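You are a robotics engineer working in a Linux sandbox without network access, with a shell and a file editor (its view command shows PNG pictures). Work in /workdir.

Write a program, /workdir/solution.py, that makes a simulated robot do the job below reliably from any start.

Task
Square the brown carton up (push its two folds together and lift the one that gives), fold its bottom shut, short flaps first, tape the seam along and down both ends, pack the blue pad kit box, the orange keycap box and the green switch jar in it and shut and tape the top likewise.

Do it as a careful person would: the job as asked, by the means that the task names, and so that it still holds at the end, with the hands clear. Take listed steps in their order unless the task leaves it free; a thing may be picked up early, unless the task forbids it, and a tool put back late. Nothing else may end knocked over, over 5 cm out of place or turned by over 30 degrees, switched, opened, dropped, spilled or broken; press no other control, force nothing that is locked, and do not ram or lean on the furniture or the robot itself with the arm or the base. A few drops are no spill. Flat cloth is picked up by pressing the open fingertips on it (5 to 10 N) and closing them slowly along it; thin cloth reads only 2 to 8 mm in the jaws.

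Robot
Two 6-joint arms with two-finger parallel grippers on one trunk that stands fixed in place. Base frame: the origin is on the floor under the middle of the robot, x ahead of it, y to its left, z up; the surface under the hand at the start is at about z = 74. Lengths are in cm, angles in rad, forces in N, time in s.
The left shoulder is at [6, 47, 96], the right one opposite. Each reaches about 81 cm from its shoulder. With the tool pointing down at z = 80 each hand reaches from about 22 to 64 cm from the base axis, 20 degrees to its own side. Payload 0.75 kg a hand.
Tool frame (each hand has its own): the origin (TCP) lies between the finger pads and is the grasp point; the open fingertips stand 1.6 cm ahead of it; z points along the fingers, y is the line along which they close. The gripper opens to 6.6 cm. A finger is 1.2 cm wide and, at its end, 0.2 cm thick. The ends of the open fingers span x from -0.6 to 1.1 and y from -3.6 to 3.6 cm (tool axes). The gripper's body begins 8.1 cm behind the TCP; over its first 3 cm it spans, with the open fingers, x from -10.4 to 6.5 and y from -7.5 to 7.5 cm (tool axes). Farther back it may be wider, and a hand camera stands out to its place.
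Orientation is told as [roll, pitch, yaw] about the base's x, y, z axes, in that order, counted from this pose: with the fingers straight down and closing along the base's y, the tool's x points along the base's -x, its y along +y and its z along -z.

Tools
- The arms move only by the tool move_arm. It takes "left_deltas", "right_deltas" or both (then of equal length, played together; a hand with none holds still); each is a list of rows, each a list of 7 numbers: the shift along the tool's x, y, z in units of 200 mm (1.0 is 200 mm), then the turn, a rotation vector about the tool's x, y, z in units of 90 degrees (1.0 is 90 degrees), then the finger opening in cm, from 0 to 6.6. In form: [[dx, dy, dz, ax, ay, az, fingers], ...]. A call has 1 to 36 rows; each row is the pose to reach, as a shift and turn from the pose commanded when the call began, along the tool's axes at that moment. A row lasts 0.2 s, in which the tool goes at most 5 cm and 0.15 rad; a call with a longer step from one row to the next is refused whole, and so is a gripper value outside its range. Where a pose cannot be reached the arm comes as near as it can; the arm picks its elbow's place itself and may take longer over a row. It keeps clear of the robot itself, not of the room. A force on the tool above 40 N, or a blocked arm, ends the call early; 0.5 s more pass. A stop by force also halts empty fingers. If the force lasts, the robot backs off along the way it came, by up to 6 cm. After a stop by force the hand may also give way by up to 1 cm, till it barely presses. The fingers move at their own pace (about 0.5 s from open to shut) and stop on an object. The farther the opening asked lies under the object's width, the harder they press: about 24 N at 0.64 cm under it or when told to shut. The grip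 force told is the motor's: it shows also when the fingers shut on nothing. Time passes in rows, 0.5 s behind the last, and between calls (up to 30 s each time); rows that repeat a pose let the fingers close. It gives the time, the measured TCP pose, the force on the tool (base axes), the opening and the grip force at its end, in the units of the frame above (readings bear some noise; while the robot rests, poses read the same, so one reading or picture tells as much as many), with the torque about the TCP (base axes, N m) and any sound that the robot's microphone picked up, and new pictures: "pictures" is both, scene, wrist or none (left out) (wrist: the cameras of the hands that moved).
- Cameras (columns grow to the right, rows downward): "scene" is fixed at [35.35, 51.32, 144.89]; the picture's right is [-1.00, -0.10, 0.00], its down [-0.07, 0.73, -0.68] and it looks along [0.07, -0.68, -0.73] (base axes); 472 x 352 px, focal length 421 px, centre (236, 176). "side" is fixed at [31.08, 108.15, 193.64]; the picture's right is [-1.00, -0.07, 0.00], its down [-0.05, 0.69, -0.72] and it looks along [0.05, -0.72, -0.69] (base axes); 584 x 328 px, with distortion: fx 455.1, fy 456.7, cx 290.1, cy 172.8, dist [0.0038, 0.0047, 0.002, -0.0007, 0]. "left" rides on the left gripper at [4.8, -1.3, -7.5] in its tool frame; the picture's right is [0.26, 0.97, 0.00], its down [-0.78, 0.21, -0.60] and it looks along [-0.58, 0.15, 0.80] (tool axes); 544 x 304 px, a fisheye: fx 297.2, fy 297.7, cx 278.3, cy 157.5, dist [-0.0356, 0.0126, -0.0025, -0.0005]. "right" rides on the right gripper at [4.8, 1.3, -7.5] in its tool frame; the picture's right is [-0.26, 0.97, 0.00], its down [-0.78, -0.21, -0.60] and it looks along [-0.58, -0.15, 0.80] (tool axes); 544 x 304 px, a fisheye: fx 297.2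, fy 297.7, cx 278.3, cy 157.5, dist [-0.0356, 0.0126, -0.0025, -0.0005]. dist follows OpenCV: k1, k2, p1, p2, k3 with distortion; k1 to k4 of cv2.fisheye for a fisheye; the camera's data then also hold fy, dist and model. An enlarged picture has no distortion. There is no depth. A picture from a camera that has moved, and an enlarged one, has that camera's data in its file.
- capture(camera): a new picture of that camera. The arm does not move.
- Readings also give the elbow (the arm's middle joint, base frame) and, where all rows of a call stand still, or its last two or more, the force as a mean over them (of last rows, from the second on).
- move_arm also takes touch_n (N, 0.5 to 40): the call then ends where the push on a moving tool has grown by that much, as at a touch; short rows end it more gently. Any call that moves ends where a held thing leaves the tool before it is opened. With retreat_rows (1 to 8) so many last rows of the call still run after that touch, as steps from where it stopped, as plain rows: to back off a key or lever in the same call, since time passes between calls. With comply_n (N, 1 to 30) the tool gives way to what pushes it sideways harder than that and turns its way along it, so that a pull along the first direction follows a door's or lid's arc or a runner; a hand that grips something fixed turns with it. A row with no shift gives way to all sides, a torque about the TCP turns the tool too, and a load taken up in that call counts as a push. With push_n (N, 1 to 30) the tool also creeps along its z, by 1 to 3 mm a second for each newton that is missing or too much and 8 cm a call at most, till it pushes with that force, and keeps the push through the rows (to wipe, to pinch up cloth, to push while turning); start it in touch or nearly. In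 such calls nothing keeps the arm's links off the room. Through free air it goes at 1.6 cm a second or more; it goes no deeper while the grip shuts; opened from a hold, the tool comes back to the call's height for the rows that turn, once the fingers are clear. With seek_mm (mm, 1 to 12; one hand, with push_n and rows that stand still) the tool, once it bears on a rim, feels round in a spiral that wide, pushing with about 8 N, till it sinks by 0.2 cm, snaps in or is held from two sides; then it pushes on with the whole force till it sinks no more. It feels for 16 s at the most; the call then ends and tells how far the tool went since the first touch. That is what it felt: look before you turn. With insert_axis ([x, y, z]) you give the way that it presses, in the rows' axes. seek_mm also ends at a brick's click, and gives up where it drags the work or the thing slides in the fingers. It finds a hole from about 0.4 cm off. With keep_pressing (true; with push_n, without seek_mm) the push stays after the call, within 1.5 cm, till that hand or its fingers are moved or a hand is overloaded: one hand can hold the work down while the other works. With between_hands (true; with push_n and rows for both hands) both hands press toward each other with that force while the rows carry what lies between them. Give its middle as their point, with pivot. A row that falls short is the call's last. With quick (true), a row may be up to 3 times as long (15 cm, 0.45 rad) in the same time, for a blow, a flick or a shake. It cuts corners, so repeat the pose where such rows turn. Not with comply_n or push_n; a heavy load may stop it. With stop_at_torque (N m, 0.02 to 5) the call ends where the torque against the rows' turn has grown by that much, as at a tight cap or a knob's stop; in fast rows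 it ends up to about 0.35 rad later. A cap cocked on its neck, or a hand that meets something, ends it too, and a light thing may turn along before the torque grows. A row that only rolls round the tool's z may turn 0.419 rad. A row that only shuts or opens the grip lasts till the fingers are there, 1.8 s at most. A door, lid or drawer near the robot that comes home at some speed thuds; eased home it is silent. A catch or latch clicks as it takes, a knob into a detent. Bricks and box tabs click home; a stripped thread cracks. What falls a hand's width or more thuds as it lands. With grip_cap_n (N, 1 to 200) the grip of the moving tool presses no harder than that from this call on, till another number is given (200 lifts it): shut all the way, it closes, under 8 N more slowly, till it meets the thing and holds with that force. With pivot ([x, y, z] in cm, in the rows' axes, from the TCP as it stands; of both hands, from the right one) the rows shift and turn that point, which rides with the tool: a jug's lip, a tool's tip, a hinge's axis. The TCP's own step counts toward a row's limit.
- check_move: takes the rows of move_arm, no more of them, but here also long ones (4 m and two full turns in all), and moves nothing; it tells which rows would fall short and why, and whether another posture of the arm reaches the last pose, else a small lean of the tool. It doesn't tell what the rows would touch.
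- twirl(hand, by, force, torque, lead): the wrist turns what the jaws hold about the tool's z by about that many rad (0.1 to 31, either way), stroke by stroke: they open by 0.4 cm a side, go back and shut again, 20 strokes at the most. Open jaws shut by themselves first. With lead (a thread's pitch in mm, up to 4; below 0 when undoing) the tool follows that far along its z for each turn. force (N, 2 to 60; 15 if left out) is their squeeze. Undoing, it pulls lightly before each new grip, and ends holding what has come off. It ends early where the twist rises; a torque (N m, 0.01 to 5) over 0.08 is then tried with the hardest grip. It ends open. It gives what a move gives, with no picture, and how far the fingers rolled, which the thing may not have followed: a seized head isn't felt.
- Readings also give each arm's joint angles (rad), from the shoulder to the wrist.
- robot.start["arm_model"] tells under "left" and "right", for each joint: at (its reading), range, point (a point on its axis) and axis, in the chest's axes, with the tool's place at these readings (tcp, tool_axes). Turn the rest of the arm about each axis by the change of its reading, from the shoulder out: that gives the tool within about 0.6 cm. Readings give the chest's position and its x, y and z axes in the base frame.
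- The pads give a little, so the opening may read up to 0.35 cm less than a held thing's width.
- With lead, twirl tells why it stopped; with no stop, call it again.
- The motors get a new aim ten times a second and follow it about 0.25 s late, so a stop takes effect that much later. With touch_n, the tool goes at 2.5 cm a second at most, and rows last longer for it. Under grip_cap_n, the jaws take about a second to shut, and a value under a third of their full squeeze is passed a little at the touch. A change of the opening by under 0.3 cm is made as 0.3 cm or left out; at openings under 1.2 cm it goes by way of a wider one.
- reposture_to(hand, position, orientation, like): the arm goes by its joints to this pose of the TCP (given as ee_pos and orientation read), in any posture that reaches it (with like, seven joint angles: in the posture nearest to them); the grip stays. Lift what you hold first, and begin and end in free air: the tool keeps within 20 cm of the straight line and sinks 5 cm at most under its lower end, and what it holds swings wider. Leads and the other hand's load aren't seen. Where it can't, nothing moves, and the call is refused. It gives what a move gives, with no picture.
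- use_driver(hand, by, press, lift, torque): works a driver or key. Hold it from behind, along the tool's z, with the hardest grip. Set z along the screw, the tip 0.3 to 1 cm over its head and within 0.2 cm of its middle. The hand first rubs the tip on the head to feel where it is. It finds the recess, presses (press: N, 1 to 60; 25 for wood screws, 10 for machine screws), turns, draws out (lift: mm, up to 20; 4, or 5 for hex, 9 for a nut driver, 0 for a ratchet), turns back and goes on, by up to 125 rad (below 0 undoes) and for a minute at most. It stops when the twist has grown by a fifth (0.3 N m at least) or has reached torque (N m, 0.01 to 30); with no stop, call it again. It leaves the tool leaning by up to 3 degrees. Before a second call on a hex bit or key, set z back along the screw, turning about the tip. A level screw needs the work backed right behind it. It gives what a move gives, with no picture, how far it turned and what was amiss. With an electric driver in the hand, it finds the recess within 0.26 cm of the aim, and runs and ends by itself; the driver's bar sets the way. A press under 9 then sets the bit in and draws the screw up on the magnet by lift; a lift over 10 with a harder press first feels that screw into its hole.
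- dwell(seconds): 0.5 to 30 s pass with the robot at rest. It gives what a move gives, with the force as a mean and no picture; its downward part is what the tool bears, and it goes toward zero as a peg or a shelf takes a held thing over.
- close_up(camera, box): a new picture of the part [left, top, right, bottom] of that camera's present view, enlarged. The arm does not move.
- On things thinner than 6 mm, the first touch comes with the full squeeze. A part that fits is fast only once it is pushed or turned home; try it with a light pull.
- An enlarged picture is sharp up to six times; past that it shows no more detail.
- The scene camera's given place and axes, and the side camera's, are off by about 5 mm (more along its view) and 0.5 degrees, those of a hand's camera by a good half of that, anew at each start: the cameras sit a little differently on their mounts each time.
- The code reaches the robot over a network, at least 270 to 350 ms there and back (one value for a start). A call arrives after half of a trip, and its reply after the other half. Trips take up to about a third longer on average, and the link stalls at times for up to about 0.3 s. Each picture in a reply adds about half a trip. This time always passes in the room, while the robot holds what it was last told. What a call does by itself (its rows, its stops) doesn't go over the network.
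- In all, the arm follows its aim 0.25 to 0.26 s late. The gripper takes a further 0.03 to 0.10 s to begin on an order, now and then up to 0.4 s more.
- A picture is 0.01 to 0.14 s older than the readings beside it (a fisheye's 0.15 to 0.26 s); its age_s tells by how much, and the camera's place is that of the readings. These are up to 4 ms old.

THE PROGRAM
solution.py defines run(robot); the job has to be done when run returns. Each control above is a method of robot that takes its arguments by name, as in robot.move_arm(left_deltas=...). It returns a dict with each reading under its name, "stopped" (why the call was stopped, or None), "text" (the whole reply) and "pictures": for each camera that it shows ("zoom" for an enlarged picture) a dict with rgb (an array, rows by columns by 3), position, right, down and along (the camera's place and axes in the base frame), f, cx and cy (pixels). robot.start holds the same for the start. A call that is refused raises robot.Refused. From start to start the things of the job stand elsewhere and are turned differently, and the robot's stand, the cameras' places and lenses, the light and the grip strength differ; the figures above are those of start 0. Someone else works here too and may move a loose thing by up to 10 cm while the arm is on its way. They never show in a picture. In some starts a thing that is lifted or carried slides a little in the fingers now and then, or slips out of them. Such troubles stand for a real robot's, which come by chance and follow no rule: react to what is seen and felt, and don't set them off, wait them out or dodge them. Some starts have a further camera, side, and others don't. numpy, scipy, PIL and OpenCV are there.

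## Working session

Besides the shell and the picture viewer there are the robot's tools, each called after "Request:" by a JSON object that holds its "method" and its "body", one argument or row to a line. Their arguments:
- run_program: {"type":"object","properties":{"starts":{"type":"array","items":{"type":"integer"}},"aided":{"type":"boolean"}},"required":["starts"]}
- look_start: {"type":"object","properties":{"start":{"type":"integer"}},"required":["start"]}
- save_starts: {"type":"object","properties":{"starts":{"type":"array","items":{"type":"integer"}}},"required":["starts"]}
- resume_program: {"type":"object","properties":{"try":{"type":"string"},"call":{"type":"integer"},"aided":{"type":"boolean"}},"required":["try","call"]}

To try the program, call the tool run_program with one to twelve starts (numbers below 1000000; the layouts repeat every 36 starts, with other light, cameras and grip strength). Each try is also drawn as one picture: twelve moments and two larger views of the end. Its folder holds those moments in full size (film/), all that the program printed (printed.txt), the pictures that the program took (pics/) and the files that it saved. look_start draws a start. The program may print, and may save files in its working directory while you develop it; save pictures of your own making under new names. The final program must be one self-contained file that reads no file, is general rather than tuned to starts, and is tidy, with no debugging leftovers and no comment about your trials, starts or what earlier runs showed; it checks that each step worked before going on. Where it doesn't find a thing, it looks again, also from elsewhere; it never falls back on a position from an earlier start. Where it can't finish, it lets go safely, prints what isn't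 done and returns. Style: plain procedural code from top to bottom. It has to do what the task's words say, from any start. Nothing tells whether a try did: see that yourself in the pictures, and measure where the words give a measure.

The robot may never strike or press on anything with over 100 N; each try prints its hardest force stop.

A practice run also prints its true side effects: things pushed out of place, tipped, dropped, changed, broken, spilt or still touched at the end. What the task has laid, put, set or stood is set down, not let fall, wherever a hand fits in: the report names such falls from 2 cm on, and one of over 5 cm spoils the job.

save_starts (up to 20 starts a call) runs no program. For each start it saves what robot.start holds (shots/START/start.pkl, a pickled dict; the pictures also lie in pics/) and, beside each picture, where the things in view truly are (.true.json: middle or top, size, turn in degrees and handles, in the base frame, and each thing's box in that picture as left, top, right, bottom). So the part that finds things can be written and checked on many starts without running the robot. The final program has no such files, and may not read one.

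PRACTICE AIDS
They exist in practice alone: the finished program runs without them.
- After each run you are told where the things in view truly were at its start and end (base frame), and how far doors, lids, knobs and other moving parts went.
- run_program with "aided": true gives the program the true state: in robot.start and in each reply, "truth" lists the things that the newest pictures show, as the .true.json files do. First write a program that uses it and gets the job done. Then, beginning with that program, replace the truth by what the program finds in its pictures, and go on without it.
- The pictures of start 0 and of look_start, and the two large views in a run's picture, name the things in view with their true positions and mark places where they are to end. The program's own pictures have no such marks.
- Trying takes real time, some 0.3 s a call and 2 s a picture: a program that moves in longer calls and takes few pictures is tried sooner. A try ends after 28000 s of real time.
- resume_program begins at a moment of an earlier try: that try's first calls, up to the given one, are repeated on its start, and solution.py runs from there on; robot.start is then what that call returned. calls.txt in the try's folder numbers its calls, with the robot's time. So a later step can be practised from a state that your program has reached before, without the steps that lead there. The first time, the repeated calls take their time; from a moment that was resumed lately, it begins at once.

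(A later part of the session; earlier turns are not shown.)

```bash
cd /workdir && cat src/d_main.py src/devhead.py src/b_truth.py build.py lg.sh ed.py vt.py; cat dry.py | head -60
```

```text
# ---------------------------------------------------------------- the job

def job():
    c, u = survey()
    goal = squaring_place(*S['home'])
    rest('right')
    clear_room(work_room(c, u, goal), outline(c, u, -11, 26, -13, 13))
    mark('cleared')  #dev
    c, u, angle = square(c, u, goal)
    rest('left')
    stand_up(c, u, angle)
    mark('standing')  #dev
    flip(*tape_end('bottom', *shut_end('bottom', *stand_ready('bottom'), UPRIGHT)))
    mark('flipped')  #dev
    c, f, top = stand_ready('top')
    spread_longs(c, f, top)
    mark('spread')  #dev
    c, f, flaps = pack(c, f, top)
    tape_end('top', *shut_end('top', c, f, top, flaps))


def let_go():
    """Lays down what a hand still holds and takes both hands clear."""
    if 'gun' in S and holding_gun():
        return_gun()
    rest(*HANDS)


def run(robot):
    robot = start(robot)  #dev
    #final begin(robot)
    try:
        job()
    except (Failed, robot.Refused) as trouble:
        S['flaws'].append(f'{trouble}, and the steps after that are not done')
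    except Exception:  #dev
        import traceback; log('CRASH', traceback.format_exc()[-900:])  #dev
    let_go()
    log('END', S['flaws'])  #dev
    print('Not done: ' + '; '.join(S['flaws']) if S['flaws'] else 'The carton is packed, shut and taped.')
import os, glob, pickle
from PIL import Image
np.set_printoptions(precision=1, suppress=True, linewidth=200)
DEV = {'n': 0, 'log': None, 'cam': {}, 'warn': set()}
def log(*a):
    if DEV['log'] is None: DEV['log'] = open('log.txt', 'w')
    print(*a, file=DEV['log'], flush=True)
def save(pic, name):
    DEV['n'] += 1
    Image.fromarray(pic['rgb']).save(f"s{DEV['n']:02d}_{str(name).replace(' ','_')}.png")
def zoom(name, p, half=25, cam='side'):
    rb = S['robot']
    if not S.get('side', 1): cam = 'scene'
    if cam not in DEV['cam']: DEV['cam'][cam] = rb.capture(camera=cam)['pictures'][cam]
    c = DEV['cam'][cam]; d = np.asarray(p, float) - c['position']; z = d @ c['along']
    u = np.array([c['cx'] + c['f'] * (d @ c['right']) / z, c['cy'] + c['f'] * (d @ c['down']) / z]); H, W = c['rgb'].shape[:2]
    h = min(half * c['f'] / z, H / 2); w = h * W / H
    u[0] = np.clip(u[0], w, W - w); u[1] = np.clip(u[1], h, H - h)
    save(rb.close_up(camera=cam, box=[int(u[0] - w), int(u[1] - h), int(u[0] + w), int(u[1] + h)])['pictures']['zoom'], name)
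def shot(name, cam):
    r = S['robot'].capture(camera=cam); save(r['pictures'][cam], name); return r
def st(name='', hands=HANDS):
    r = S['reply']
    for h in hands:
        p, R = pose(h)
        log(f"  {name} {h[0]} p={p} err={p - S['aim'][h][0]} F={np.round(r[h + '_ft_force'])} o={r[h + '_opening']} g={r[h + '_grasp_force']}")
class Spy:
    def __init__(s, rb): s.rb = rb; s.start = rb.start; s.Refused = rb.Refused; s.n = 0
    def __getattr__(s, name):
        f = getattr(s.rb, name)
        def g(**k):
            s.n += 1
            r = f(**k)
            for l in (r.get('text') or '').split('\n'):
                if 'out of reach' in l or 'heard' in l or 'left the' in l: log('  TEXT', s.n, l[:160])
            if r.get('stopped'): log('  STOPPED', s.n, r['stopped'][:110])
            return r
        return g
def mark(name):
    os.makedirs('state', exist_ok=True)
    pickle.dump({k: v for k, v in S.items() if k != 'robot'} | {'reply': {a: b for a, b in S['reply'].items() if a != 'pictures'}}, open(f"state/{S['robot'].n}.pkl", 'wb'))
    log(f"== {name} call {S['robot'].n} t={S['reply']['clock']:.0f}")
def start(robot, run=None, call=0):
    rb = Spy(robot)
    if run is None: begin(rb); S['side'] = 'side' in rb.start['pictures']; S['T'] = {}
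    else:
        S.update(pickle.load(open(glob.glob(f'/workdir/runs/{run}*/state/{call}.pkl')[0], 'rb'))); S['robot'] = rb; rb.n = call
    S['aided'] = 'truth' in rb.start
    return rb
HULL = np.array([(x, y, z) for x in (-6, -11.3) for y in (-2.2, 2.2) for z in (-9.5, -13.8)] + [(x, y, z) for x in (-2, 2) for y in (-7.5, 7.5) for z in (-8.1, -11.3)]
    + [(6.3, y, z) for y in (-2, 2) for z in (-7.3, -9.4)] + [(0, 0, 1.6)] + [(x, y, z) for x in (-2.3, 2.3) for y in (-2.3, 2.3) for z in (-15, -22)])
def platform(h, p, r):
    P = p + HULL @ r.T
    return np.maximum(P[:, 0] - 20.5, P[:, 2] - 84).min()
_lead = lead
def lead(h, p, r):
    q, d = joints(h, p, r), stretch(h, p, r)
    bad = [i for i in range(6) if q[i] < LOW[i] + .05 or q[i] > HIGH[i] - .05] + (['far'] if d > 59.3 else [])
    bad += ['body'] if platform(h, p, r) < 0 else []
    key = (h, tuple(bad), S['robot'].n)
    if bad and key not in DEV['warn']: DEV['warn'].add(key); log('  LIMIT', S['robot'].n, h, bad, p, np.round(q, 2).tolist(), round(d, 1))
    return _lead(h, p, r)


# ---------------------------------------------------------------- truth logging (dev)
EDGES = [23,28,18,18,28,18,28,18,18,23,23,19,23,23,28,23,23,23,28,33,19,18,23,26,18,28,18,23,23,18,28,18,18,18,23,23]
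def soft(f):
    def g(*a, **k):
        try: return f(*a, **k)
        except Exception as e:
            if S.get('aided'): log('  truth?', f.__name__, repr(e)[:60])
    return g


def things(cams=('side', 'scene')):
    T = {}
    for cam in cams if S.get('aided') else ():
        if cam == 'side' and not S.get('side', 1): continue
        T.update({t['name']: t for t in S['robot'].capture(camera=cam).get('truth') or []})
    S.setdefault('T', {}).update(T)
    return T


def box_truth(T):
    g = lambda n: T.get('brown carton ' + n)
    us = [s * vec(*g(n)['axis']) for n, s in (('front bottom flap', -1), ('front top flap', 1), ('back bottom flap', 1), ('back top flap', -1)) if g(n)]
    ws = [-vec(*g(n)['axis']) for n in ('left wall', 'back wall', 'right wall') if g(n)]
    u = unit(np.sum(us, 0)); w = unit(ws[0]); n = np.cross(u, w); th = shear(T)
    side = 15 * cos(th) * u + 15 * sin(th) * n
    if 'brown carton' in T: c = vec(*T['brown carton']['centre']) + 0.175 * n + side / 2
    elif g('back wall'): c = vec(*g('back wall')['centre']) - 0.175 * n - side / 2
    elif g('left wall'): c = vec(*g('left wall')['centre']) + 11.175 * u
    else: c = vec(*g('right wall')['centre']) - 11.175 * u
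    return c, u, n, w


def shear(T):
    for k, f in (('left wall', 0), ('right wall', 0), ('back wall', 180)):
        if 'brown carton ' + k in T: return abs(f - T['brown carton ' + k]['now'])


def flap_truth(T, f):
    c, u, n, w = box_truth(T); end = 'bottom' if w[2] < 0 else 'top'; s = np.sign(u @ f); t = np.sign(n @ np.cross(UP, f))
    names = ['left', 'right'][::int(s)] + ['back', 'front'][::int(t)]
    return np.array([(T.get(k) or S['T'].get(k) or {'now': 0})['now'] for k in (f'brown carton {x} {end} flap' for x in names)], float)


@soft
def flap_note(step, place):
    """Where the outer fingertips are on the real carton: inward of the hinge, along the hinge, above it."""
    if not S.get('aided'): return log('  ', [round(v[0]) for v in step.values()], *[pose(h)[0] - S['aim'][h][0] for h in step], [opening(h) for h in step])
    c0, f0, top, long = place
    T = things(); c, u, n, w = box_truth(T); f = way(heading(f0) + wrap(heading(u) - heading(f0), 180)); l = np.cross(UP, f)
    end = 'bottom' if w[2] < 0 else 'top'
    s = f"   {[round(v[0]) for v in step.values()]} dc=({(c - c0) @ f0:.1f},{(c - c0) @ np.cross(UP, f0):.1f}) daz={heading(f) - heading(f0):.0f} sh={shear(T):.0f}" + (f' tip={np.degrees(np.arccos(abs(w[2]))):.0f}' if abs(w[2]) < .999 else '')
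    for h in step:
        inward = -SIDE[h] * l if long else SIDE[h] * f
        k = min((k for k in T if k.endswith(end + ' flap') and (k.split()[2] in ('front', 'back')) == long), key=lambda k: (vec(*T[k]['centre']) - c) @ inward, default=None)
        p, r = pose(h); e = p - S['aim'][h][0]
        q = p + r @ vec(0.4, -np.sign(r[:, 1] @ inward) * opening(h) / 2, 1.6) - (at(c, top - BOARD * (1 if long else 2)) - (WIDTH if long else LENGTH) / 2 * inward)
        x, z = q @ inward, q[2]
        s += f" | {h[0]} {T[k]['now'] if k else 999:.0f} tip r={np.hypot(x, z):.1f} a={np.degrees(np.arctan2(x, z)):.0f} s={q @ np.cross(UP, inward):.1f} e=({e @ inward:.1f},{e @ np.cross(UP, inward):.1f},{e[2]:.1f}) o={opening(h):.1f}"
    log(s)


def note(name, pic=None, half=22):
    T = things(); s = f"{name}: t={S['reply']['clock']:.0f} "
    try:
        c, u, n, w = box_truth(T); s += f"c={c} az={heading(u):.0f} w={w} "
    except Exception: c = vec(36, -5, 85)
    for k, t in sorted(T.items()):
        if 'now' in t and ('flap' in k and abs(t['now']) > 2 or 'left wall' in k):
            x = k.split()[2:]; s += f"{x[0][:2]}{x[1][0].upper()}={t['now']:.0f} "
    if T: log(s)
    if pic: zoom(name, c + 3 * UP if pic is True else pic, half, 'side')


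def look(*cams):
    import sys
    R = [S['robot'].capture(camera=cam) for cam in cams]; pics = {cam: r['pictures'][cam] for cam, r in zip(cams, R)}
    T = DEV['T'] = {t['name']: t for r in R for t in r.get('truth') or []} | things()
    fr = sys._getframe(1); name = fr.f_code.co_name
    if name == 'look_at': name = fr.f_back.f_code.co_name
    os.makedirs('data', exist_ok=True); DEV['d'] = DEV.get('d', 0) + 1
    pickle.dump(dict(name=name, pics=pics, truth=T, pose={h: pose(h) for h in HANDS}, aim=dict(S['aim']), gun=S.get('gun'), edge=S.get('edge'), call=S['robot'].n,
                     opening={h: opening(h) for h in HANDS}, mount=S['mount'], S={k: S.get(k) for k in ('white', 'error', 'doubt', 'items', 'home', 'flaps')},
                     args={k: v for k, v in (fr.f_back if name.startswith('find_') and fr.f_code.co_name == 'look_at' else fr).f_locals.items() if isinstance(v, (np.ndarray, float, int, str, tuple)) and np.size(k) and len(repr(v)) < 600}),
                open(f"data/{DEV['d']:02d}_{name}.pkl", 'wb'))
    return [make_view(name, S['reply'] | {'pictures': pics}) for name in cams]


@soft
def told_tube(x, share):
    log(f"  #{DEV['d']} tube {x} share {share:.2f}")
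    T = DEV['T']; c, u, n, w = box_truth(T); th = shear(T)
    log('       err', x - np.r_[(c - 7.5 * cos(th) * u)[:2], heading(u), th], 'w', w)


@soft
def told_standing(x, share):
    log(f"  #{DEV['d']} standing {x[:8]} share {share:.2f}")
    T = DEV['T']; c, u, n, w = box_truth(T); S['T'].update(T); f = way(x[2] + wrap(heading(u) - x[2], 180))
    log('       err', x[:8] - np.r_[c[:2], heading(f), shear(T) if w[2] > 0 else 180 - shear(T), flap_truth(T, f)], 'w', w)


@soft
def told_item(name, seen):
    t = DEV['T'].get(name)
    log(f"  #{DEV['d']} {name[:5]}", seen and (seen[0][:2], round(heading(seen[1])), seen[2][1]), *(['err', (seen[0] - t['centre'])[:2], round(wrap(heading(seen[1]) - t['yaw'], 180)) * (name[0] != 'g')] if t and seen else [t and t['centre']]))


@soft
def told_gun(seen):
    t = (things(('right', 'side')) or DEV['T']).get('red tape gun')
    log(f"  #{DEV['d']} gun", seen and (seen[0][:2], round(heading(seen[1]))), *(['err', (seen[0] - t['centre'])[:2], round(wrap(heading(seen[1]) - t['yaw']))] if t and seen else [t and t['centre']]))


@soft
def told_packed(c, f):
    l = np.cross(UP, f)
    log('   left', [k[:4] for k in S['items']], {k[:4]: (np.array([f, l, UP]) @ (vec(*t['centre']) - c), round(wrap(t['yaw'] - heading(l), 180))) for k, t in DEV['T'].items() if k in ITEMS})


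def gun_truth(top):
    T = things(); g = T['red tape gun']; c, u, n, w = box_truth(T); f = way(-14 + wrap(heading(u) + 14, 180)); l = np.cross(UP, f)
    F = np.column_stack([f, l, UP]); gc = F.T @ (vec(*g['centre']) - at(c, top)); d = F.T @ (vec(*g['handles'][0]) - vec(*g['centre']))
    le = np.degrees(np.arctan2(-d[0], d[2])) - 10.6; side = np.degrees(np.arcsin(d[1] / 9.35))
    R = turn((1, 0, 0), -side) @ turn((0, 1, 0), -le) @ np.array([[0, 1, 0], [0, 0, -1], [-1, 0, 0.]])
    return np.r_[gc + R @ GUN_ROLLER, side, le]


@soft
def told_held(name, q, m, share, c, f, top):
    F = np.array([f, np.cross(UP, f), UP]); est = np.r_[F @ (q - at(c, top)), np.degrees(np.arcsin(m[2, 2])), np.degrees(np.arcsin(m[:, 0] @ f))]
    log(f"  #{DEV['d']} {name} {est} share {share:.2f}", *(['err', est - gun_truth(top)] if S.get('aided') else []))


@soft
def gun_note(name, c, f, top):
    e = np.array([f, np.cross(UP, f), UP]) @ (pose('right')[0] - S['aim']['right'][0])
    log(f"  {name} e={e} F={np.round(S['reply']['right_ft_force'])}", *(['roller', gun_truth(top)] if S.get('aided') else []))
import sys
parts=sys.argv[1:] or ['a_motion','b_vision','b_find','devhead','b_truth','c_job','d_main']
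open('/workdir/solution.py','w').write(''.join(open(f'/workdir/src/{p}.py').read() for p in parts))
#!/bin/bash
# usage: lg.sh RUN [from-pattern] [grep -v pattern]
cd /workdir; for d in runs/$1*; do echo "#### $d"; sed -n "/${2:-.}/,\$p" $d/log.txt | grep -vE "${3:-^aside|took|^flat}" | sed -E "s/(ba|fr|le|ri)[BT]=-?[01] //g; s/np.float[0-9]*//g; s/array//g; s/ +/ /g; s/\[ /[/g; s/-0\. /0 /g; s/\.([] ])/\1/g" | cut -c1-150; done
import re
def sub(path, old, new, n=1):
    path='/workdir/src/'+path+'.py'; s=open(path).read()
    assert s.count(old)>=1, (path, old[:60])
    assert n!=1 or s.count(old)==1, ('many', old[:60])
    open(path,'w').write(s.replace(old,new))
def func(path, name, new):
    path='/workdir/src/'+path+'.py'; s=open(path).read()
    m=re.search(r'^def %s\(.*?\n(?=\n\n\S|\Z|def )'%name, s, re.S|re.M)
    assert m, name
    rest=s[m.end():]
    if not new: rest=rest.lstrip('\n')
    open(path,'w').write(s[:m.start()]+new.lstrip('\n')+rest)
# offline vision test helpers
import sys,glob,pickle,time,os
from dm import montage
src=''.join(open(f'/workdir/src/{p}.py').read() for p in ('a_motion','b_vision','b_find','c_job') if os.path.exists(f'/workdir/src/{p}.py'))
exec(compile(src,'lib','exec'))
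np.set_printoptions(precision=1,suppress=True,linewidth=200)
DOUBT={'scene':np.full(6,.3),'left':vec(2.5,2.5,2.5,.4,.4,.4),'right':vec(2.5,2.5,2.5,.4,.4,.4)}; DEV={}
_t=open('/workdir/src/b_truth.py').read()
import re
for fn in ('box_truth','shear','flap_truth'): exec(re.search(r'def %s\(.*?\n\n\n'%fn,_t,re.S).group(0))
def runs(pat='06[45]_*'): return sorted(glob.glob('/workdir/runs/'+pat))
def files(run,pat): return sorted(glob.glob(f'{run}/data/*_{pat}.pkl'),key=lambda f:int(f.split('/')[-1].split('_')[0]))
def reply_of(d):
    r={'pictures':d['pics']}
    for h in HANDS:
        p,R=d['pose'][h]; r[h+'_ee_pos']=p; r[h+'_orientation']=Rot.from_matrix(R@DOWN_AXES).as_euler('xyz'); r[h+'_opening']=d['opening'][h]
    return r
def load(f,cams=None):
    d=pickle.load(open(f,'rb')); r=reply_of(d); S['reply']=r; S['mount']=d['mount']; S.setdefault('T',{}).update(d['truth'])
    d['views']=[make_view(c,r) for c in d['pics'] if not cams or c in cams]; d['tag']=f.split('/')[3][-3:]+' '+f.split('/')[-1][:-4]
    return d
def fresh(run):
    S.clear(); S.update(white={},T={},error={k:np.zeros(6) for k in DOUBT},doubt=dict(DOUBT))
    for f in files(run,'survey?'): load(f)
def draw(view,parts,colours=None,bg=None,crop=True):
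    im=(view['rgb'] if bg is None else np.dstack([view[bg]*255]*3)).astype(np.uint8).copy(); im[view['clear']<.5]=(im[view['clear']<.5]*.5+np.array([0,0,70])).astype(np.uint8)
    im=cv2.resize(im,None,fx=2,fy=2); P=contours(view,parts); off,sure=match_edges(view,P,colours or ['brown']*len(parts),3)
    for p,o,s,k in zip(P['pixels'],P['outer'],sure,off): cv2.circle(im,tuple(np.round(p*2+.5).astype(int)),2,((0,255,0) if o else (0,200,255)) if s>.2 and abs(k)<1.6 else ((255,0,0) if o else (255,0,255)),-1)
    if crop and len(P['pixels']):
        m=((P['pixels'].min(0)+P['pixels'].max(0))).astype(int); h=max(int(np.ptp(P['pixels'],axis=0).max())+30,60)
        im=cv2.resize(cv2.getRectSubPix(im,(2*h,2*h),tuple(m.astype(float))),(400,400),interpolation=cv2.INTER_AREA)
    return im
def true_carton(d):
    T=d['truth']; c,u,n,w=box_truth(T); th=shear(T)
    if abs(w[2])<.5: return lying,np.r_[(c-7.5*cos(th)*u)[:2],heading(u),th]
    f=way(-14+wrap(heading(u)+14,180)); sh=th if np.cross(u,n)[2]>0 else 180-th
    return standing,np.r_[c[:2],heading(f),sh,flap_truth(T,f),0 if w[2]<0 else 90]
def true_gun(d,f):
    g=d['truth'].get('red tape gun'); l=np.cross(UP,f); F=np.column_stack([f,l,UP]); e=F.T@(vec(*g['handles'][0])-vec(*g['centre']))
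    le=np.degrees(np.arctan2(-e[0],e[2]))-10.6; side=np.degrees(np.arcsin(e[1]/9.35))
    return vec(*g['centre']),F@turn((1,0,0),-side)@turn((0,1,0),-le)@np.array([[0,1,0],[0,0,-1],[-1,0,0.]]),le,side
def calib(run):
    fresh(run); d=load(files(run,'tube')[0]); m,tr=true_carton(d); x,sh,E=fit(d['views'],m,BROWN,tr,vec(8,8,12,10),4); learn(d['views'],E)
def reload(f,cams=None):
    d=pickle.load(open(f,'rb')); S.update({k:(dict(v) if isinstance(v,dict) else v) for k,v in d['S'].items() if v is not None}); S['gun']=d['gun']; return load(f,cams)
def nth(run,n): return glob.glob(f'/workdir/runs/{run}/data/{n:02d}_*.pkl')[0]
import sys,os,json,glob; sys.path.insert(0,'/workdir'); n=int(sys.argv[1]) if len(sys.argv)>1 else 6
os.makedirs(f'/tmp/dry_start{n}',exist_ok=True); os.chdir(f'/tmp/dry_start{n}')
import solution as M
from solution import *
DEV['log']=sys.stdout
T={t['name']:t for f in glob.glob(f'/workdir/shots/{n}/pics/*.true.json') for t in json.load(open(f))['things']}
class Fake:
    class Refused(Exception): pass
    start=pickle.load(open(f'/workdir/shots/{n}/start.pkl','rb'))
    def __getattr__(s,name):
        def f(**k):
            r=dict(S['reply']); r['stopped']=None; r['text']=''; r['truth']=[]
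            for h in S['aim']:
                p,R=S['aim'][h]; r[h+'_ee_pos']=list(p); r[h+'_orientation']=list(Rot.from_matrix(R@DOWN_AXES.T).as_euler('xyz')); r[h+'_opening']=max(S['grip'][h],2.2 if h=='right' else 0)
            return r
        return f
for k in ('st','zoom','shot','bear_down'): setattr(M,k,lambda *a,**k:True)
for k in 'note flap_note told_tube told_standing told_item told_gun told_packed told_held gun_note learn'.split(): setattr(M,k,lambda *a:None)
ST={}
l0=M.lead
def lead(h,p,r):
    ST.setdefault(h,[]).append(np.r_[joints(h,p,r),stretch(h,p,r)]); return l0(h,p,r)
M.lead=lead
def mark(n):
    if len(sys.argv)>2: print('--',n,*[f"| {h[0]} d{a[:,6].max():.1f} q3 {abs(a[:,3]).max():.2f} q4 {a[:,4].min():.2f}..{a[:,4].max():.2f} q5 {abs(a[:,5]).max():.2f}" for h,a in ((h,np.array(v)) for h,v in sorted(ST.items()))])
    else: print(n,end=' ')
    ST.clear()
M.mark=mark
M.holding=lambda n:True
M.look=lambda *c:[{} for _ in c]
M.corrected=lambda v,e:v
M.agreement=lambda *a:0
M.onto_seam=lambda *a:{}
t=T['brown carton']; flat=[at(t['centre'],74),t['yaw']]
d0=M.drag
def drag(c,u,g,a): d0(c,u,g,a); flat[:]=g,-90
M.drag=drag
TH=[2,2,2,2,38,90,90,90]
M.see_tube=lambda *a:(np.r_[flat[0][:2],flat[1],TH.pop(0)],.9,[0]*3)
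OFF=[0,vec(2,2,0)]*2
M.see_standing=lambda v,c,f,fl,b,s:(np.r_[(c+OFF.pop() if not any(fl) else c)[:2],heading(f),90,fl,b],.9,[0]*3)
M.spot_item=lambda v,k:S['items'].get(k) or (at(T[k]['centre'],74),way(T[k]['yaw']),ITEMS[k])
M.see_item=lambda v,k,*a:S['items'][k]
g=T.get('red tape gun') or dict(centre=[t['centre'][0]+2,t['centre'][1]-37,0],yaw=-10)
M.spot_gun=M.see_gun=lambda *a:(at(g['centre'],74),way(g['yaw']))
B=np.zeros((200,300),np.uint8); B[2*EDGES[n]+2:150,:2*(75+33)]=1
M.bare_table=lambda v:B
IN=set(); p0=M.put_in
M.put_in=lambda k,*a:(IN.add(k),p0(k,*a))
M.shows_inside=lambda v,c,f,k:k in IN
M.see_from_side=lambda v,ca,ro,r,f:((ro,r),.9)
M.see_from_front=lambda v,ro,r,f,s:((ro,r),.9)
M.fit=lambda v,m,co,x,*a:(x,.9,[0,0])
M.tape_marks=lambda *a:[np.ones(2)]*3
if __name__=='__main__': M.run(Fake())
```

```bash
cd /workdir && ls runs | tail -14; nproc; free -g | head -2; ./lg.sh 066_start111 2>/dev/null | head -5; ls -d runs/066*; ls runs/066*111*
```

```text
064_start109
064_start127
065_start100
065_start104
065_start105
065_start106
065_start110
065_start127
066_start111
066_start112
066_start113
066_start114
066_start115
066_start116
2
               total        used        free      shared  buff/cache   available
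Mem:               3           0           3           0           0           3
#### runs/066_start111
 #1 tube [36.9 -21.5 -78.1 3 ] share 0.78
 err [0.6 -0.4 -0.2 1 ] w [1 0.2 0 ]
 #3 blue (([26.7, 9.8]), 125, 5.4) err [0.5 -0.6] 0
 #3 orang (([40.5, 4 ]), 54, 4.8) err [0.6 0.1] -1
runs/066_start111
runs/066_start112
runs/066_start113
runs/066_start114
runs/066_start115
runs/066_start116
calls.txt
data
film
film.png
log.txt
pics
printed.txt
s01_closed.png
s02_closed.png
s03_closed.png
s04_closed.png
solution.py
state
```

```bash
cd /workdir && ./lg.sh 066_start111 . '^took|^flat|^ *\[' | cut -c1-140 | head -230
```

```text
#### runs/066_start111
 #1 tube [36.9 -21.5 -78.1 3 ] share 0.78
 err [0.6 -0.4 -0.2 1 ] w [1 0.2 0 ]
 #3 blue (([26.7, 9.8]), 125, 5.4) err [0.5 -0.6] 0
 #3 orang (([40.5, 4 ]), 54, 4.8) err [0.6 0.1] -1
 #3 green (([50.8, 4.8]), 0, 5.0) err [0.4 0 ] 0
 #3 gun (([40.1, -56 ]), -17) None
edge 21.5 18
aside blue pad kit box [26.7 9.8 74 ] -99 ((2.0), ([33., 25., 74]), ([1., 0., 0]))
 #4 blue (([26 , 9.8]), 124, 5.4) err [-0.2 -0.6] -1
 #5 blue (([25.9, 9.8]), 124, 5.4) err [-0.3 -0.6] -1
 took blue pad kit box l p=[25.5 10.4 77.4] err=[-0.3 0.5 -1.1] F=[0 -1 -8] o=5.33 g=10.1
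 #6 blue (([33.8, 25 ]), 0, 5.4) err [0.5 -0.3] 0
aside orange keycap box [40.5 4 74 ] -16.7 ((2.0), ([51., 19., 74]), ([-0.7, 0.7, 0 ]))
 #7 orang (([39.8, 3 ]), 55, 4.8) err [-0.1 -0.9] 0
 #8 orang (([39.7, 3.3]), 55, 4.8) err [-0.2 -0.6] 0
 took orange keycap box l p=[39.1 3.3 76.7] err=[-0.4 0.4 -1.1] F=[1 0 -6] o=4.68 g=9.3
 #9 orang (([51.8, 19.3]), 135, 4.8) err [0.6 0.1] -1
aside green switch jar [50.8 4.8 74 ] -6.2 ((10.198448), ([55., 26., 74]), ([0.7, 0.7, 0 ]))
 #10 green (([50.4, 4.5]), 0, 5.0) err [0 -0.3] 0
 #11 green (([50.2, 4.4]), 0, 5.0) err [-0.2 -0.4] 0
 took green switch jar l p=[50 4.3 79 ] err=[-0.3 0 -0.8] F=[6 -5 -6] o=4.9 g=10.4
 TEXT 111 stopped in row 3 (left hand): the held thing left the tool; the commanded pose is now the measured one
 STOPPED 111 stopped in row 3 (left hand): the held thing left the tool; the commanded pose is now the measured one
 #12 green (([50.5, 5.4]), 0, 5.0) err [0.3 0 ] 0
aside green switch jar [50.5 5.4 74 ] -6.6 ((10.198448), ([55., 26., 74]), ([0.7, 0.7, 0 ]))
 #13 green (([50.2, 4.6]), 0, 5.0) err [0 -0.8] 0
moved green switch jar 8 [50.5 5.4 74 ] (([50.2, 4.6, 74 ]), ([1., 0., 0]), (5.0, 5.0, 4.5))
 #14 green (([50.5, 5.4]), 0, 5.0) err [0.3 0 ] 0
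aside green switch jar [50.5 5.4 74 ] -6.6 ((10.198448), ([55., 26., 74]), ([0.7, 0.7, 0 ]))
 #15 green (([50.2, 4.6]), 0, 5.0) err [0 -0.8] 0
moved green switch jar 8 [50.5 5.4 74 ] (([50.2, 4.6, 74 ]), ([1., 0., 0]), (5.0, 5.0, 4.5))
 #16 green (([50.5, 5.5]), 0, 5.0) err [0.3 0.1] 0
aside green switch jar [50.5 5.5 74 ] -6.6 ((10.198448), ([55., 26., 74]), ([0.7, 0.7, 0 ]))
 #17 green (([50.3, 4.6]), 0, 5.0) err [0.1 -0.8] 0
moved green switch jar 8 [50.5 5.5 74 ] (([50.3, 4.6, 74 ]), ([1., 0., 0]), (5.0, 5.0, 4.5))
 #18 green (([50.5, 5.4]), 0, 5.0) err [0.3 0 ] 0
== cleared call 165 t=215
 #19 tube [36.6 -21.9 -77.8 2.4] share 0.87
 err [0.3 -0.8 0.1 0.4] w [1 0.2 0 ]
== tube call 174 t=223
 LIMIT 178 left ['body'] [27.5 -16 77.8] [1.24, 1.11, 0.74, 0.0, 0.88, 1.56] 58.4
 LIMIT 179 left ['body'] [27.5 -16 77.5] [1.24, 1.11, 0.74, 0.0, 0.88, 1.56] 58.4
 LIMIT 180 left ['body'] [27.5 -16 77.3] [1.24, 1.12, 0.74, 0.0, 0.87, 1.56] 58.4
 LIMIT 181 left ['body'] [27.5 -16 77 ] [1.24, 1.12, 0.74, 0.0, 0.87, 1.56] 58.4
 LIMIT 182 left ['body'] [27.5 -16 76.8] [1.24, 1.12, 0.74, 0.0, 0.86, 1.56] 58.4
 LIMIT 183 left ['body'] [27.5 -16 76.5] [1.24, 1.13, 0.73, 0.0, 0.86, 1.56] 58.4
 LIMIT 184 left ['body'] [27.5 -16 76.3] [1.24, 1.13, 0.73, 0.0, 0.86, 1.56] 58.4
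 LIMIT 185 left ['body'] [27.5 -16 76 ] [1.24, 1.14, 0.73, 0.0, 0.85, 1.56] 58.4
 press l p=[27.7 -16.1 76.5] err=[0.2 -0.1 0.5] F=[-1 4 9] o=0.0 g=21.4
 press r p=[36.2 -43 76.7] err=[0.2 -0.2 0.6] F=[-2 -2 16] o=0.0 g=22.2
 LIMIT 186 left ['body'] [27.6 -15 76 ] [1.23, 1.09, 0.83, 0.01, 0.8, 1.55] 57.6
 #20 tube [38.6 -8.9 -88.6 3.4] share 0.85
 err [0.5 -0.8 0.2 1.4] w [1 0 -0]
== tube call 197 t=260
lift [-0.14, 0.05] 1.3 0
hover [(0.05), (0.08)] span 40.05
given 1.2
 35 l p=[36.6 2.2 75.3] err=[0.9 0.4 0.3] F=[5 -2 3] o=0.0 g=22.2
 35 r p=[37.4 -34 84 ] err=[0.8 -1.3 0.1] F=[-2 -10 -2] o=1.2 g=0.1
35: t=294 c=[38.9 -15.8 78.8] az=-88 w=[1 0 -0] leW=36 
 #21 tube [38.5 -10.1 -88.4 31.9] share 0.86
 err [0.3 -0.8 0.5 -0.2] w [1 0 -0]
== tube call 233 t=315
 90 r p=[36.3 -20.6 90.2] err=[0.1 -0.4 -0.2] F=[-7 -5 0] o=4.49 g=0.4
90: t=346 c=[38.6 -10.5 82.1] az=-89 w=[1 0 -0] leW=92 
press 0.9
 TEXT 260 stopped in row 7 (right hand): the held thing left the tool; the commanded pose is now the measured one
 STOPPED 260 stopped in row 7 (right hand): the held thing left the tool; the commanded pose is now the measured one
 136 r p=[36.5 -12.2 85.7] err=[0.5 0.1 0.9] F=[-6 -3 5] o=4.49 g=0.9
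136: t=361 c=[39.1 -4.8 80 ] az=-90 w=[1 0 -0] leW=131 
 #22 tube [39.2 -10.2 -90.5 85.6] share 0.77
 err [0.3 -0.8 0.1 0.1] w [1 0 -0]
== tube call 275 t=382
 LIMIT 278 right ['body'] [32.1 -11.3 88.9] [1.39, 0.54, 2.04, -1.6, 1.3, 1.0] 36.6
 pinch r p=[35 -10.9 90.7] err=[0 0.4 1.2] F=[-4 -5 14] o=0.26 g=28.3
== standing call 285 t=415
 #23 standing [37.2 -6.3 -15.3 80.9 0.2 -1.1 0.3 -1.2] share 0.88
 err [0.2 -0.6 0.4 -18.2 0.2 -1.5 0.3 0.2] w [0 0 -1]
ready? [2.2 -0.3 0 ] -1
 #24 standing [35.3 -5.4 -14.6 80.9 -0.3 -0.9 0.3 -1 ] share 0.84
 err [0.3 -0.7 0.5 -18.3 -0.3 -1.3 0.3 0.3] w [0 0 -1]
ready? [0.3 0.6 0 ] -1
 #25 standing [35.5 -5.2 -17.5 87.4 93.3 81.5 0.3 -1.5] share 0.74
 err [-0.1 -0.5 0.6 -5.2 0 -1.8 1.7 -0.1] w [0 0 -1]
== shorts call 378 t=504
 #26 standing [35.7 -5.3 -17.1 87.4 98.6 94.6 0.3 -1.7] share 0.73
 err [0 -0.5 1 -5.2 0.9 -1.4 1.7 -0.3] w [0 0 -1]
== shorts call 422 t=547
 #27 standing [36 -5.6 -16.7 89.1 92.2 87.7 46.4 46.5] share 0.80
 err [0.3 -0.6 1.4 -2.2 0.4 -0.2 -3 -0.7] w [0 0 -1]
== longs call 468 t=589
 #28 gun (([39.4, -54.4]), -16) err [-0.4 1.1] 2
 #29 gun (([39.1, -55.7]), -15) err [-0.7 -0.2] 3
 #30 gun (([39.8, -55.4]), -15) err [0 0.1] 3
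 gun up r p=[38.2 -56.8 96.9] err=[-0.2 0 -0.7] F=[0 0 -10] o=2.16 g=28.0
 LIMIT 495 right [5] [38.4 -56.9 102.6] [-0.25, -0.06, 1.75, -0.07, 1.46, -3.0] 43.2
 #31 side [16.2 1.8 1.6 -6 18.7] share 0.64 err [0.1 -0.7 0.3 2.1 1.7]
 hold l p=[29.4 -4.1 93.6] err=[-0.1 -0.4 1.3] F=[-1 0 12] o=3.89 g=0.0
hold: t=663 c=[35.9 -5.1 86.6] az=162 w=[0 0 -1] baB=90 frB=90 leB=90 leW=88 riB=92 
== hold call 516 t=663
 #32 front [14.8 0.2 0.8 -0.6 17.8] share 0.42 err [0.6 -0.4 0.1 1.7 2.2]
 #33 front [14.7 0.2 0.9 -0.4 17.5] share 0.40 err [0.3 -0.3 0.1 1.4 2 ]
 hover e=[0 0 0.1] F=[-12 -11 -13] roller [14.6 0.4 0.9 -1.9 16.3]
== hover call 533 t=675
 wall e=[2.9 -1.1 -0.6] F=[18 9 -2] roller [12.9 -0.4 -8.7 0.6 14.4]
 TEXT 538 heard: rip, rip
 TEXT 539 heard: rip
 on e=[0.4 -0.1 2.6] F=[8 6 15] roller [9.5 0.7 1.1 -3 11.2]
 #34 front [9.5 0.3 1 -0.9 11.8] share 0.33 err [0 -0.4 0 2 0.9]
 TEXT 547 heard: rip, rip
 mid e=[0.9 -0.2 2.7] F=[8 5 13] roller [3.9 0.5 1.1 -3.5 11 ]
== mid call 549 t=702
 TEXT 550 heard: rip
 TEXT 551 heard: rip, rip, rip, rip
 end e=[0.9 0 2.8] F=[5 4 14] roller [-9.6 0.6 1 -3.8 9.6]
 over e=[0.1 -0.1 0 ] F=[0 -10 -9] roller [-15.3 -1.5 -2 1.1 12.6]
 TEXT 557 heard: snap
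 first e=[-1.1 0.3 0.2] F=[-3 12 2] roller [-12.7 -1 -2.1 0.2 17.7]
 tilt e=[-0.3 0.1 -0.1] F=[-2 3 0] roller [-15.5 -2.1 -4.7 2.3 53.1]
 near0 e=[-1.3 0.1 -0.7] F=[-7 12 -5] roller [-12.5 -1.6 -5.4 3.9 50.5]
 near e=[-1.1 0.1 0.1] F=[-3 3 0] roller [-12.8 -1.2 -11.1 3.9 49 ]
== taped call 572 t=762
 #34 gun (([40.1, -56 ]), -17) err [-1.4 2.3] 10
 #35 standing [36.7 -5.4 -12.4 88.6 90 90 91.4 88.6] share 0.82
 err [0 -0.5 1 -3.2 -1.7 0 1.1 -1.7] w [0 0 -1]
 marks 0.85 0 0 0 0 | 92 83 82 80 80 81 79 78 77 76 74 74 72 70 66 64 60 83 81 79 82 77 80 78 79 | 0 0 0 0
closed: t=801 c=[36.7 -4.9 86.6] az=167 w=[0 0 -1] baB=90 frB=90 leB=90 leW=88 riB=92 
missing ['far end', 'near end']
== closed call 601 t=801
 #37 gun (([41.2, -57.3]), -25) err [-0.3 1 ] 2
 #38 gun (([40.7, -58.3]), -24) err [-0.8 0 ] 3
 #39 gun (([41.5, -58.2]), -25) err [0 0.1] 2
 gun up r p=[39.7 -59.2 97 ] err=[-0.2 0.1 -0.6] F=[4 -1 -7] o=2.16 g=27.7
 #40 side [15.6 2 1.9 -6.4 18.8] share 0.58 err [-0.1 -0.5 -0.1 2.5 1.5]
 hold l p=[30.2 -4.2 93.5] err=[0.1 -0.3 1.3] F=[-2 -3 14] o=3.98 g=0.0
hold: t=883 c=[36.7 -5.2 86.6] az=167 w=[0 0 -1] baB=90 baT=3 frB=90 leB=90 leW=88 riB=92 
== hold call 654 t=883
 #41 front [14.6 0.7 1.1 -2.2 17.2] share 0.39 err [0 -0.3 0 0.8 1.5]
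 LIMIT 662 right ['far'] [48.9 -7.9 114.2] [0.71, 0.54, 0.6, 0.08, 1.46, -0.75] 59.3
 LIMIT 663 right ['far'] [48.9 -7.9 114.2] [0.71, 0.54, 0.6, 0.08, 1.46, -0.75] 59.3
 LIMIT 664 right ['far'] [48.9 -7.9 114.2] [0.71, 0.54, 0.6, 0.08, 1.46, -0.75] 59.3
 #42 front [15 -0.9 1.2 1 17.8] share 0.47 err [0 -1.3 0 2.3 1.2]
 LIMIT 670 right ['far'] [49 -7.3 114.2] [0.72, 0.55, 0.59, 0.09, 1.45, -0.75] 59.4
 hover e=[0 -0.1 0 ] F=[-13 -12 -14] roller [14.8 1 1.3 -1.8 16 ]
== hover call 673 t=897
 wall e=[2.7 -1.2 -0.8] F=[20 8 -0] roller [12.9 0.8 -8.4 -0.1 14.6]
 LIMIT 677 right ['far'] [46.4 -5.8 113.6] [0.74, 0.55, 0.59, 0.15, 1.49, -0.68] 59.4
 TEXT 678 heard: rip, rip
 LIMIT 678 right ['far'] [46.5 -6 114 ] [0.74, 0.56, 0.56, 0.15, 1.52, -0.68] 59.6
 TEXT 679 heard: rip
 on e=[0.2 -0.2 2.2] F=[4 2 9] roller [9.6 1.8 1 -2.7 11.4]
 #43 front [9.6 1.9 2 -5.9 12.6] share 0.20 err [0.3 0.1 1 -3.4 1.8]
 TEXT 687 heard: rip, rip, rip
 mid e=[0.6 -0.3 2.3] F=[8 5 13] roller [3.8 0.8 0.9 -0.8 11.5]
== mid call 689 t=924
 TEXT 691 heard: rip, rip, rip, rip
 end e=[0.6 -0.2 2.4] F=[5 5 13] roller [-9.6 0.7 0.9 -0.9 9.3]
 over e=[-0.1 0 0 ] F=[2 6 -2] roller [-15.1 -0.9 -1.5 3.3 13.1]
 first e=[-1.2 0.1 0 ] F=[-3 5 -3] roller [-12.7 -0.6 -1.6 3.1 18 ]
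 TEXT 700 heard: snap
 tilt e=[-0.4 0 -0.1] F=[0 2 -1] roller [-15.8 -1.5 -3.8 4.4 53.3]
 near0 e=[-1.5 0 -0.7] F=[-7 12 -5] roller [-12.6 -1.1 -4.6 4.6 50.5]
 near e=[-1.3 -0.1 0 ] F=[-4 2 0] roller [-12.6 -1.3 -10.1 5.2 50.1]
== taped call 712 t=983
 LIMIT 712 right ['far'] [33.8 -3.9 119.4] [0.98, 0.41, 0.58, 0.04, 1.7, -0.45] 59.5
 #43 gun (([40.1, -56 ]), -17) err [-0.7 1.8] 9
 #44 standing [37.1 -4.6 -8.2 88.1 90 90 90.8 89.1] share 0.82
 err [-0.2 -0.6 0.4 -3.7 -1.6 0 0.5 -1.1] w [0 0 -1]
 marks 0.8 0 0 0 0 | 86 83 80 80 79 79 78 77 76 75 74 73 72 70 67 65 61 84 85 84 82 83 82 81 80 | 0 0 0 0
closed: t=1022 c=[37.3 -4 86.6] az=171 w=[0 0 -1] baB=90 frB=90 leB=90 leW=88 riB=92 
missing ['far end', 'near end']
== closed call 740 t=1022
 #46 gun (([40.4, -56.7]), -25) err [-0.4 1.1] 1
 #47 gun (([40 , -57.8]), -24) err [-0.8 0 ] 2
 #48 gun (([40.7, -57.5]), -23) err [-0.1 0.3] 3
 gun up r p=[38.8 -58.9 96.9] err=[-0.3 -0.1 -0.7] F=[2 0 -8] o=2.16 g=27.4
 #49 side [15.4 1.9 1.7 -6.5 18.6] share 0.67 err [-0.3 -0.1 -0.2 1.5 0.5]
 LIMIT 783 right ['far'] [49.4 -6.2 114.3] [0.7, 0.58, 0.56, 0.17, 1.42, -0.82] 59.6
 hold l p=[30.3 -4.1 93.5] err=[-0.1 -0.5 1.3] F=[-1 -3 14] o=3.96 g=0.1
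hold: t=1101 c=[37.2 -4.4 86.6] az=171 w=[0 0 -1] baB=90 baT=3 frB=90 leB=90 leW=88 riB=92 
== hold call 790 t=1101
 LIMIT 790 right ['far'] [49.4 -6 114.2] [0.71, 0.66, 0.4, 0.14, 1.53, -0.8] 60.3
 LIMIT 791 right ['far'] [49.4 -6 114.2] [0.71, 0.66, 0.4, 0.14, 1.53, -0.8] 60.3
 LIMIT 792 right ['far'] [49.4 -6 114.2] [0.71, 0.66, 0.4, 0.14, 1.53, -0.8] 60.3
 #50 front [14.7 0.4 1.7 -2 17.4] share 0.45 err [-0.3 -0.4 0 0.8 0.4]
 LIMIT 798 right ['far'] [49.5 -5.7 114.2] [0.72, 0.75, 0.21, 0.12, 1.65, -0.79] 61.0
 TEXT 799 right hand out of reach, approached as far as the arm can: row 1 (row 1: the arm is stretched; short by 0.5 cm and 0.017 rad)
 LIMIT 799 right ['far'] [49.1 -6.2 115.7] [0.72, 0.69, 0.27, 0.13, 1.6, -0.79] 60.5
 #51 front [15 1.3 2.3 -4.5 19 ] share 0.33 err [-0.4 0.4 -0.7 -2.1 0.6]
 LIMIT 804 right ['far'] [49.3 -5.9 115.2] [0.72, 0.74, 0.21, 0.11, 1.65, -0.79] 61.2
 TEXT 805 right hand out of reach, approached as far as the arm can: row 1 (row 1: the arm is stretched; short by 0.6 cm and 0.035 rad)
 LIMIT 805 right ['far'] [49.2 -6 115.2] [0.72, 0.73, 0.21, 0.12, 1.63, -0.79] 60.6
 hover e=[0 0 0] F=[2 0 -3] roller [15.5 1 2.5 -2.4 18.4]
== hover call 807 t=1112
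 LIMIT 807 right ['far'] [49.6 -6.1 113.5] [0.71, 0.69, 0.35, 0.13, 1.56, -0.8] 60.4
 LIMIT 808 right ['far'] [51.1 -6.1 105.4] [0.68, 0.74, 0.52, 0.16, 1.49, -0.83] 59.8
 wall e=[2.6 -1.3 -1 ] F=[23 12 0] roller [13.2 -1.8 -8.5 5.2 15.6]
 LIMIT 811 right ['far'] [45.6 -4.2 109.4] [0.78, 0.62, 0.6, 0.12, 1.51, -0.74] 59.4
 TEXT 812 right hand out of reach, approached as far as the arm can: row 27 (row 27: the arm is stretched; short by 0.6 cm and 0.0 rad)
 TEXT 812 heard: rip
 LIMIT 812 right ['far'] [46.9 -5.4 112.9] [0.76, 0.74, 0.25, 0.09, 1.7, -0.72] 60.6
 TEXT 813 right hand out of reach, approached as far as the arm can: row 2 (row 2: the arm is stretched; short by 0.5 cm and 0.0 rad)
 LIMIT 813 right ['far'] [47 -5.1 111.5] [0.76, 0.78, 0.21, 0.11, 1.73, -0.72] 60.6
 TEXT 814 right hand out of reach, approached as far as the arm can: row 2 (row 2: the arm is stretched; short by 0.4 cm and 0.0 rad)
 LIMIT 814 right ['far'] [46.8 -5.7 112.9] [0.76, 0.75, 0.23, 0.1, 1.73, -0.72] 60.6
 on e=[0 0 0] F=[1 -4 -5] roller [12.1 -0.2 0.4 2.6 17.7]
 #52 front [11.1 -1 0.9 -1 14.5] share 0.59 err [-0.8 -0.9 0.6 -3.7 -2.6]
 LIMIT 821 right ['far'] [46.5 -5.4 112.6] [0.76, 0.76, 0.21, 0.12, 1.74, -0.72] 60.6
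 TEXT 822 heard: snap
 mid e=[-1.9 1 0.2] F=[12 13 7] roller [0.1 -7.2 1.1 25.5 7.3]
== mid call 824 t=1136
 end e=[-2 0.7 0.2] F=[7 13 3] roller [-12.3 -6.8 0.4 21.9 8.4]
 over e=[-2.1 0.4 0.5] F=[3 7 -1] roller [-16.8 -7.2 0.7 21.8 13.4]
 first e=[-2.4 0.5 0.5] F=[1 8 -0] roller [-12.4 -7 0.7 21.3 21.1]
 tilt e=[-2.8 -0.3 1.4] F=[-2 1 -0] roller [-18.2 -7.5 -1 21.7 54.1]
 near0 e=[-2.8 0.1 0.7] F=[-4 11 -4] roller [-12.8 -7.2 -1.2 21.7 54.1]
 near e=[-2.8 0 1.2] F=[0 2 0] roller [-12.8 -7.4 -6.7 21.8 53.9]
 LIMIT 845 right ['far'] [31.7 -2.3 118.9] [1.03, 0.43, 0.57, 0.05, 1.71, -0.48] 59.5
== taped call 847 t=1195
 LIMIT 847 right ['far'] [33.3 -2.4 119.4] [1.0, 0.56, 0.32, 0.07, 1.83, -0.5] 60.5
 TEXT 848 right hand out of reach, approached as far as the arm can: row 2 (row 2: the arm is stretched; short by 1.7 cm and 0.0 rad)
 LIMIT 848 right ['far'] [31.6 -1.6 119.9] [1.01, 0.57, 0.27, 0.12, 1.86, -0.48] 60.5
 #52 gun (([40.1, -56 ]), -17) err [-1 2.7] 10
 #53 standing [37.3 -4.2 -7.4 87.7 90 90 91.2 89.3] share 0.82
 err [0.4 -0.7 0.6 -4.2 -1.5 0.1 1 -0.9] w [0 0 -1]
 LIMIT 865 right ['far'] [51.5 -18 100.6] [0.4, 0.8, 0.58, 0.49, 1.84, -1.41] 59.5
 LIMIT 867 right ['far'] [51.5 -18 100.6] [0.4, 0.8, 0.58, 0.49, 1.84, -1.41] 59.5
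 marks 0.79 0 0 0 0 | 85 79 79 77 77 77 76 76 74 73 72 69 67 67 64 60 87 84 85 82 83 83 82 81 79 | 0 0 0 0
closed: t=1232 c=[36.9 -3.5 86.6] az=172 w=[0 0 -1] baB=90 frB=90 leB=90 leW=88 riB=92 
```

```bash
cd /workdir && export OMP_NUM_THREADS=1 OPENBLAS_NUM_THREADS=1; ls runs/066*/data/*untaped*; cat dm.py; python3 dm.py 4 0.8 left,right '066_start111/data/*untaped*'
```

```text
runs/066_start111/data/36_untaped.pkl
runs/066_start111/data/45_untaped.pkl
runs/066_start111/data/54_untaped.pkl
runs/066_start111/data/64_untaped.pkl
runs/066_start114/data/25_untaped.pkl
runs/066_start114/data/34_untaped.pkl
runs/066_start114/data/43_untaped.pkl
runs/066_start114/data/52_untaped.pkl
# dm.py cols scale cams pattern... : montage of dump pictures -> v/m.png
import sys,glob,pickle,cv2,numpy as np
def montage(tiles,cols,sc,out='/workdir/v/m.png'):
    W=max(t.shape[1] for t,_ in tiles); H=max(t.shape[0] for t,_ in tiles); W,H=int(W*sc),int(H*sc)
    M=np.zeros((H*((len(tiles)+cols-1)//cols),W*cols,3),np.uint8)
    for i,(t,n) in enumerate(tiles):
        t=cv2.resize(t,None,fx=sc,fy=sc,interpolation=cv2.INTER_AREA if sc<1 else cv2.INTER_LINEAR)[:H,:W]; y,x=i//cols*H,i%cols*W
        M[y:y+t.shape[0],x:x+t.shape[1]]=t; cv2.putText(M,n,(x+3,y+12),0,.42,(0,255,255),1)
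    cv2.imwrite(out,M[...,::-1])
if __name__=='__main__':
    T=[]
    for pat in sys.argv[4:]:
        for f in sorted(glob.glob('/workdir/runs/'+pat)):
            d=pickle.load(open(f,'rb'))
            T+=[(d['pics'][c]['rgb'],f.split('/')[3][-3:]+' '+f.split('/')[-1][:-4]+' '+c) for c in sys.argv[3].split(',') if c in d['pics']]
    montage(T,int(sys.argv[1]),float(sys.argv[2]))
```

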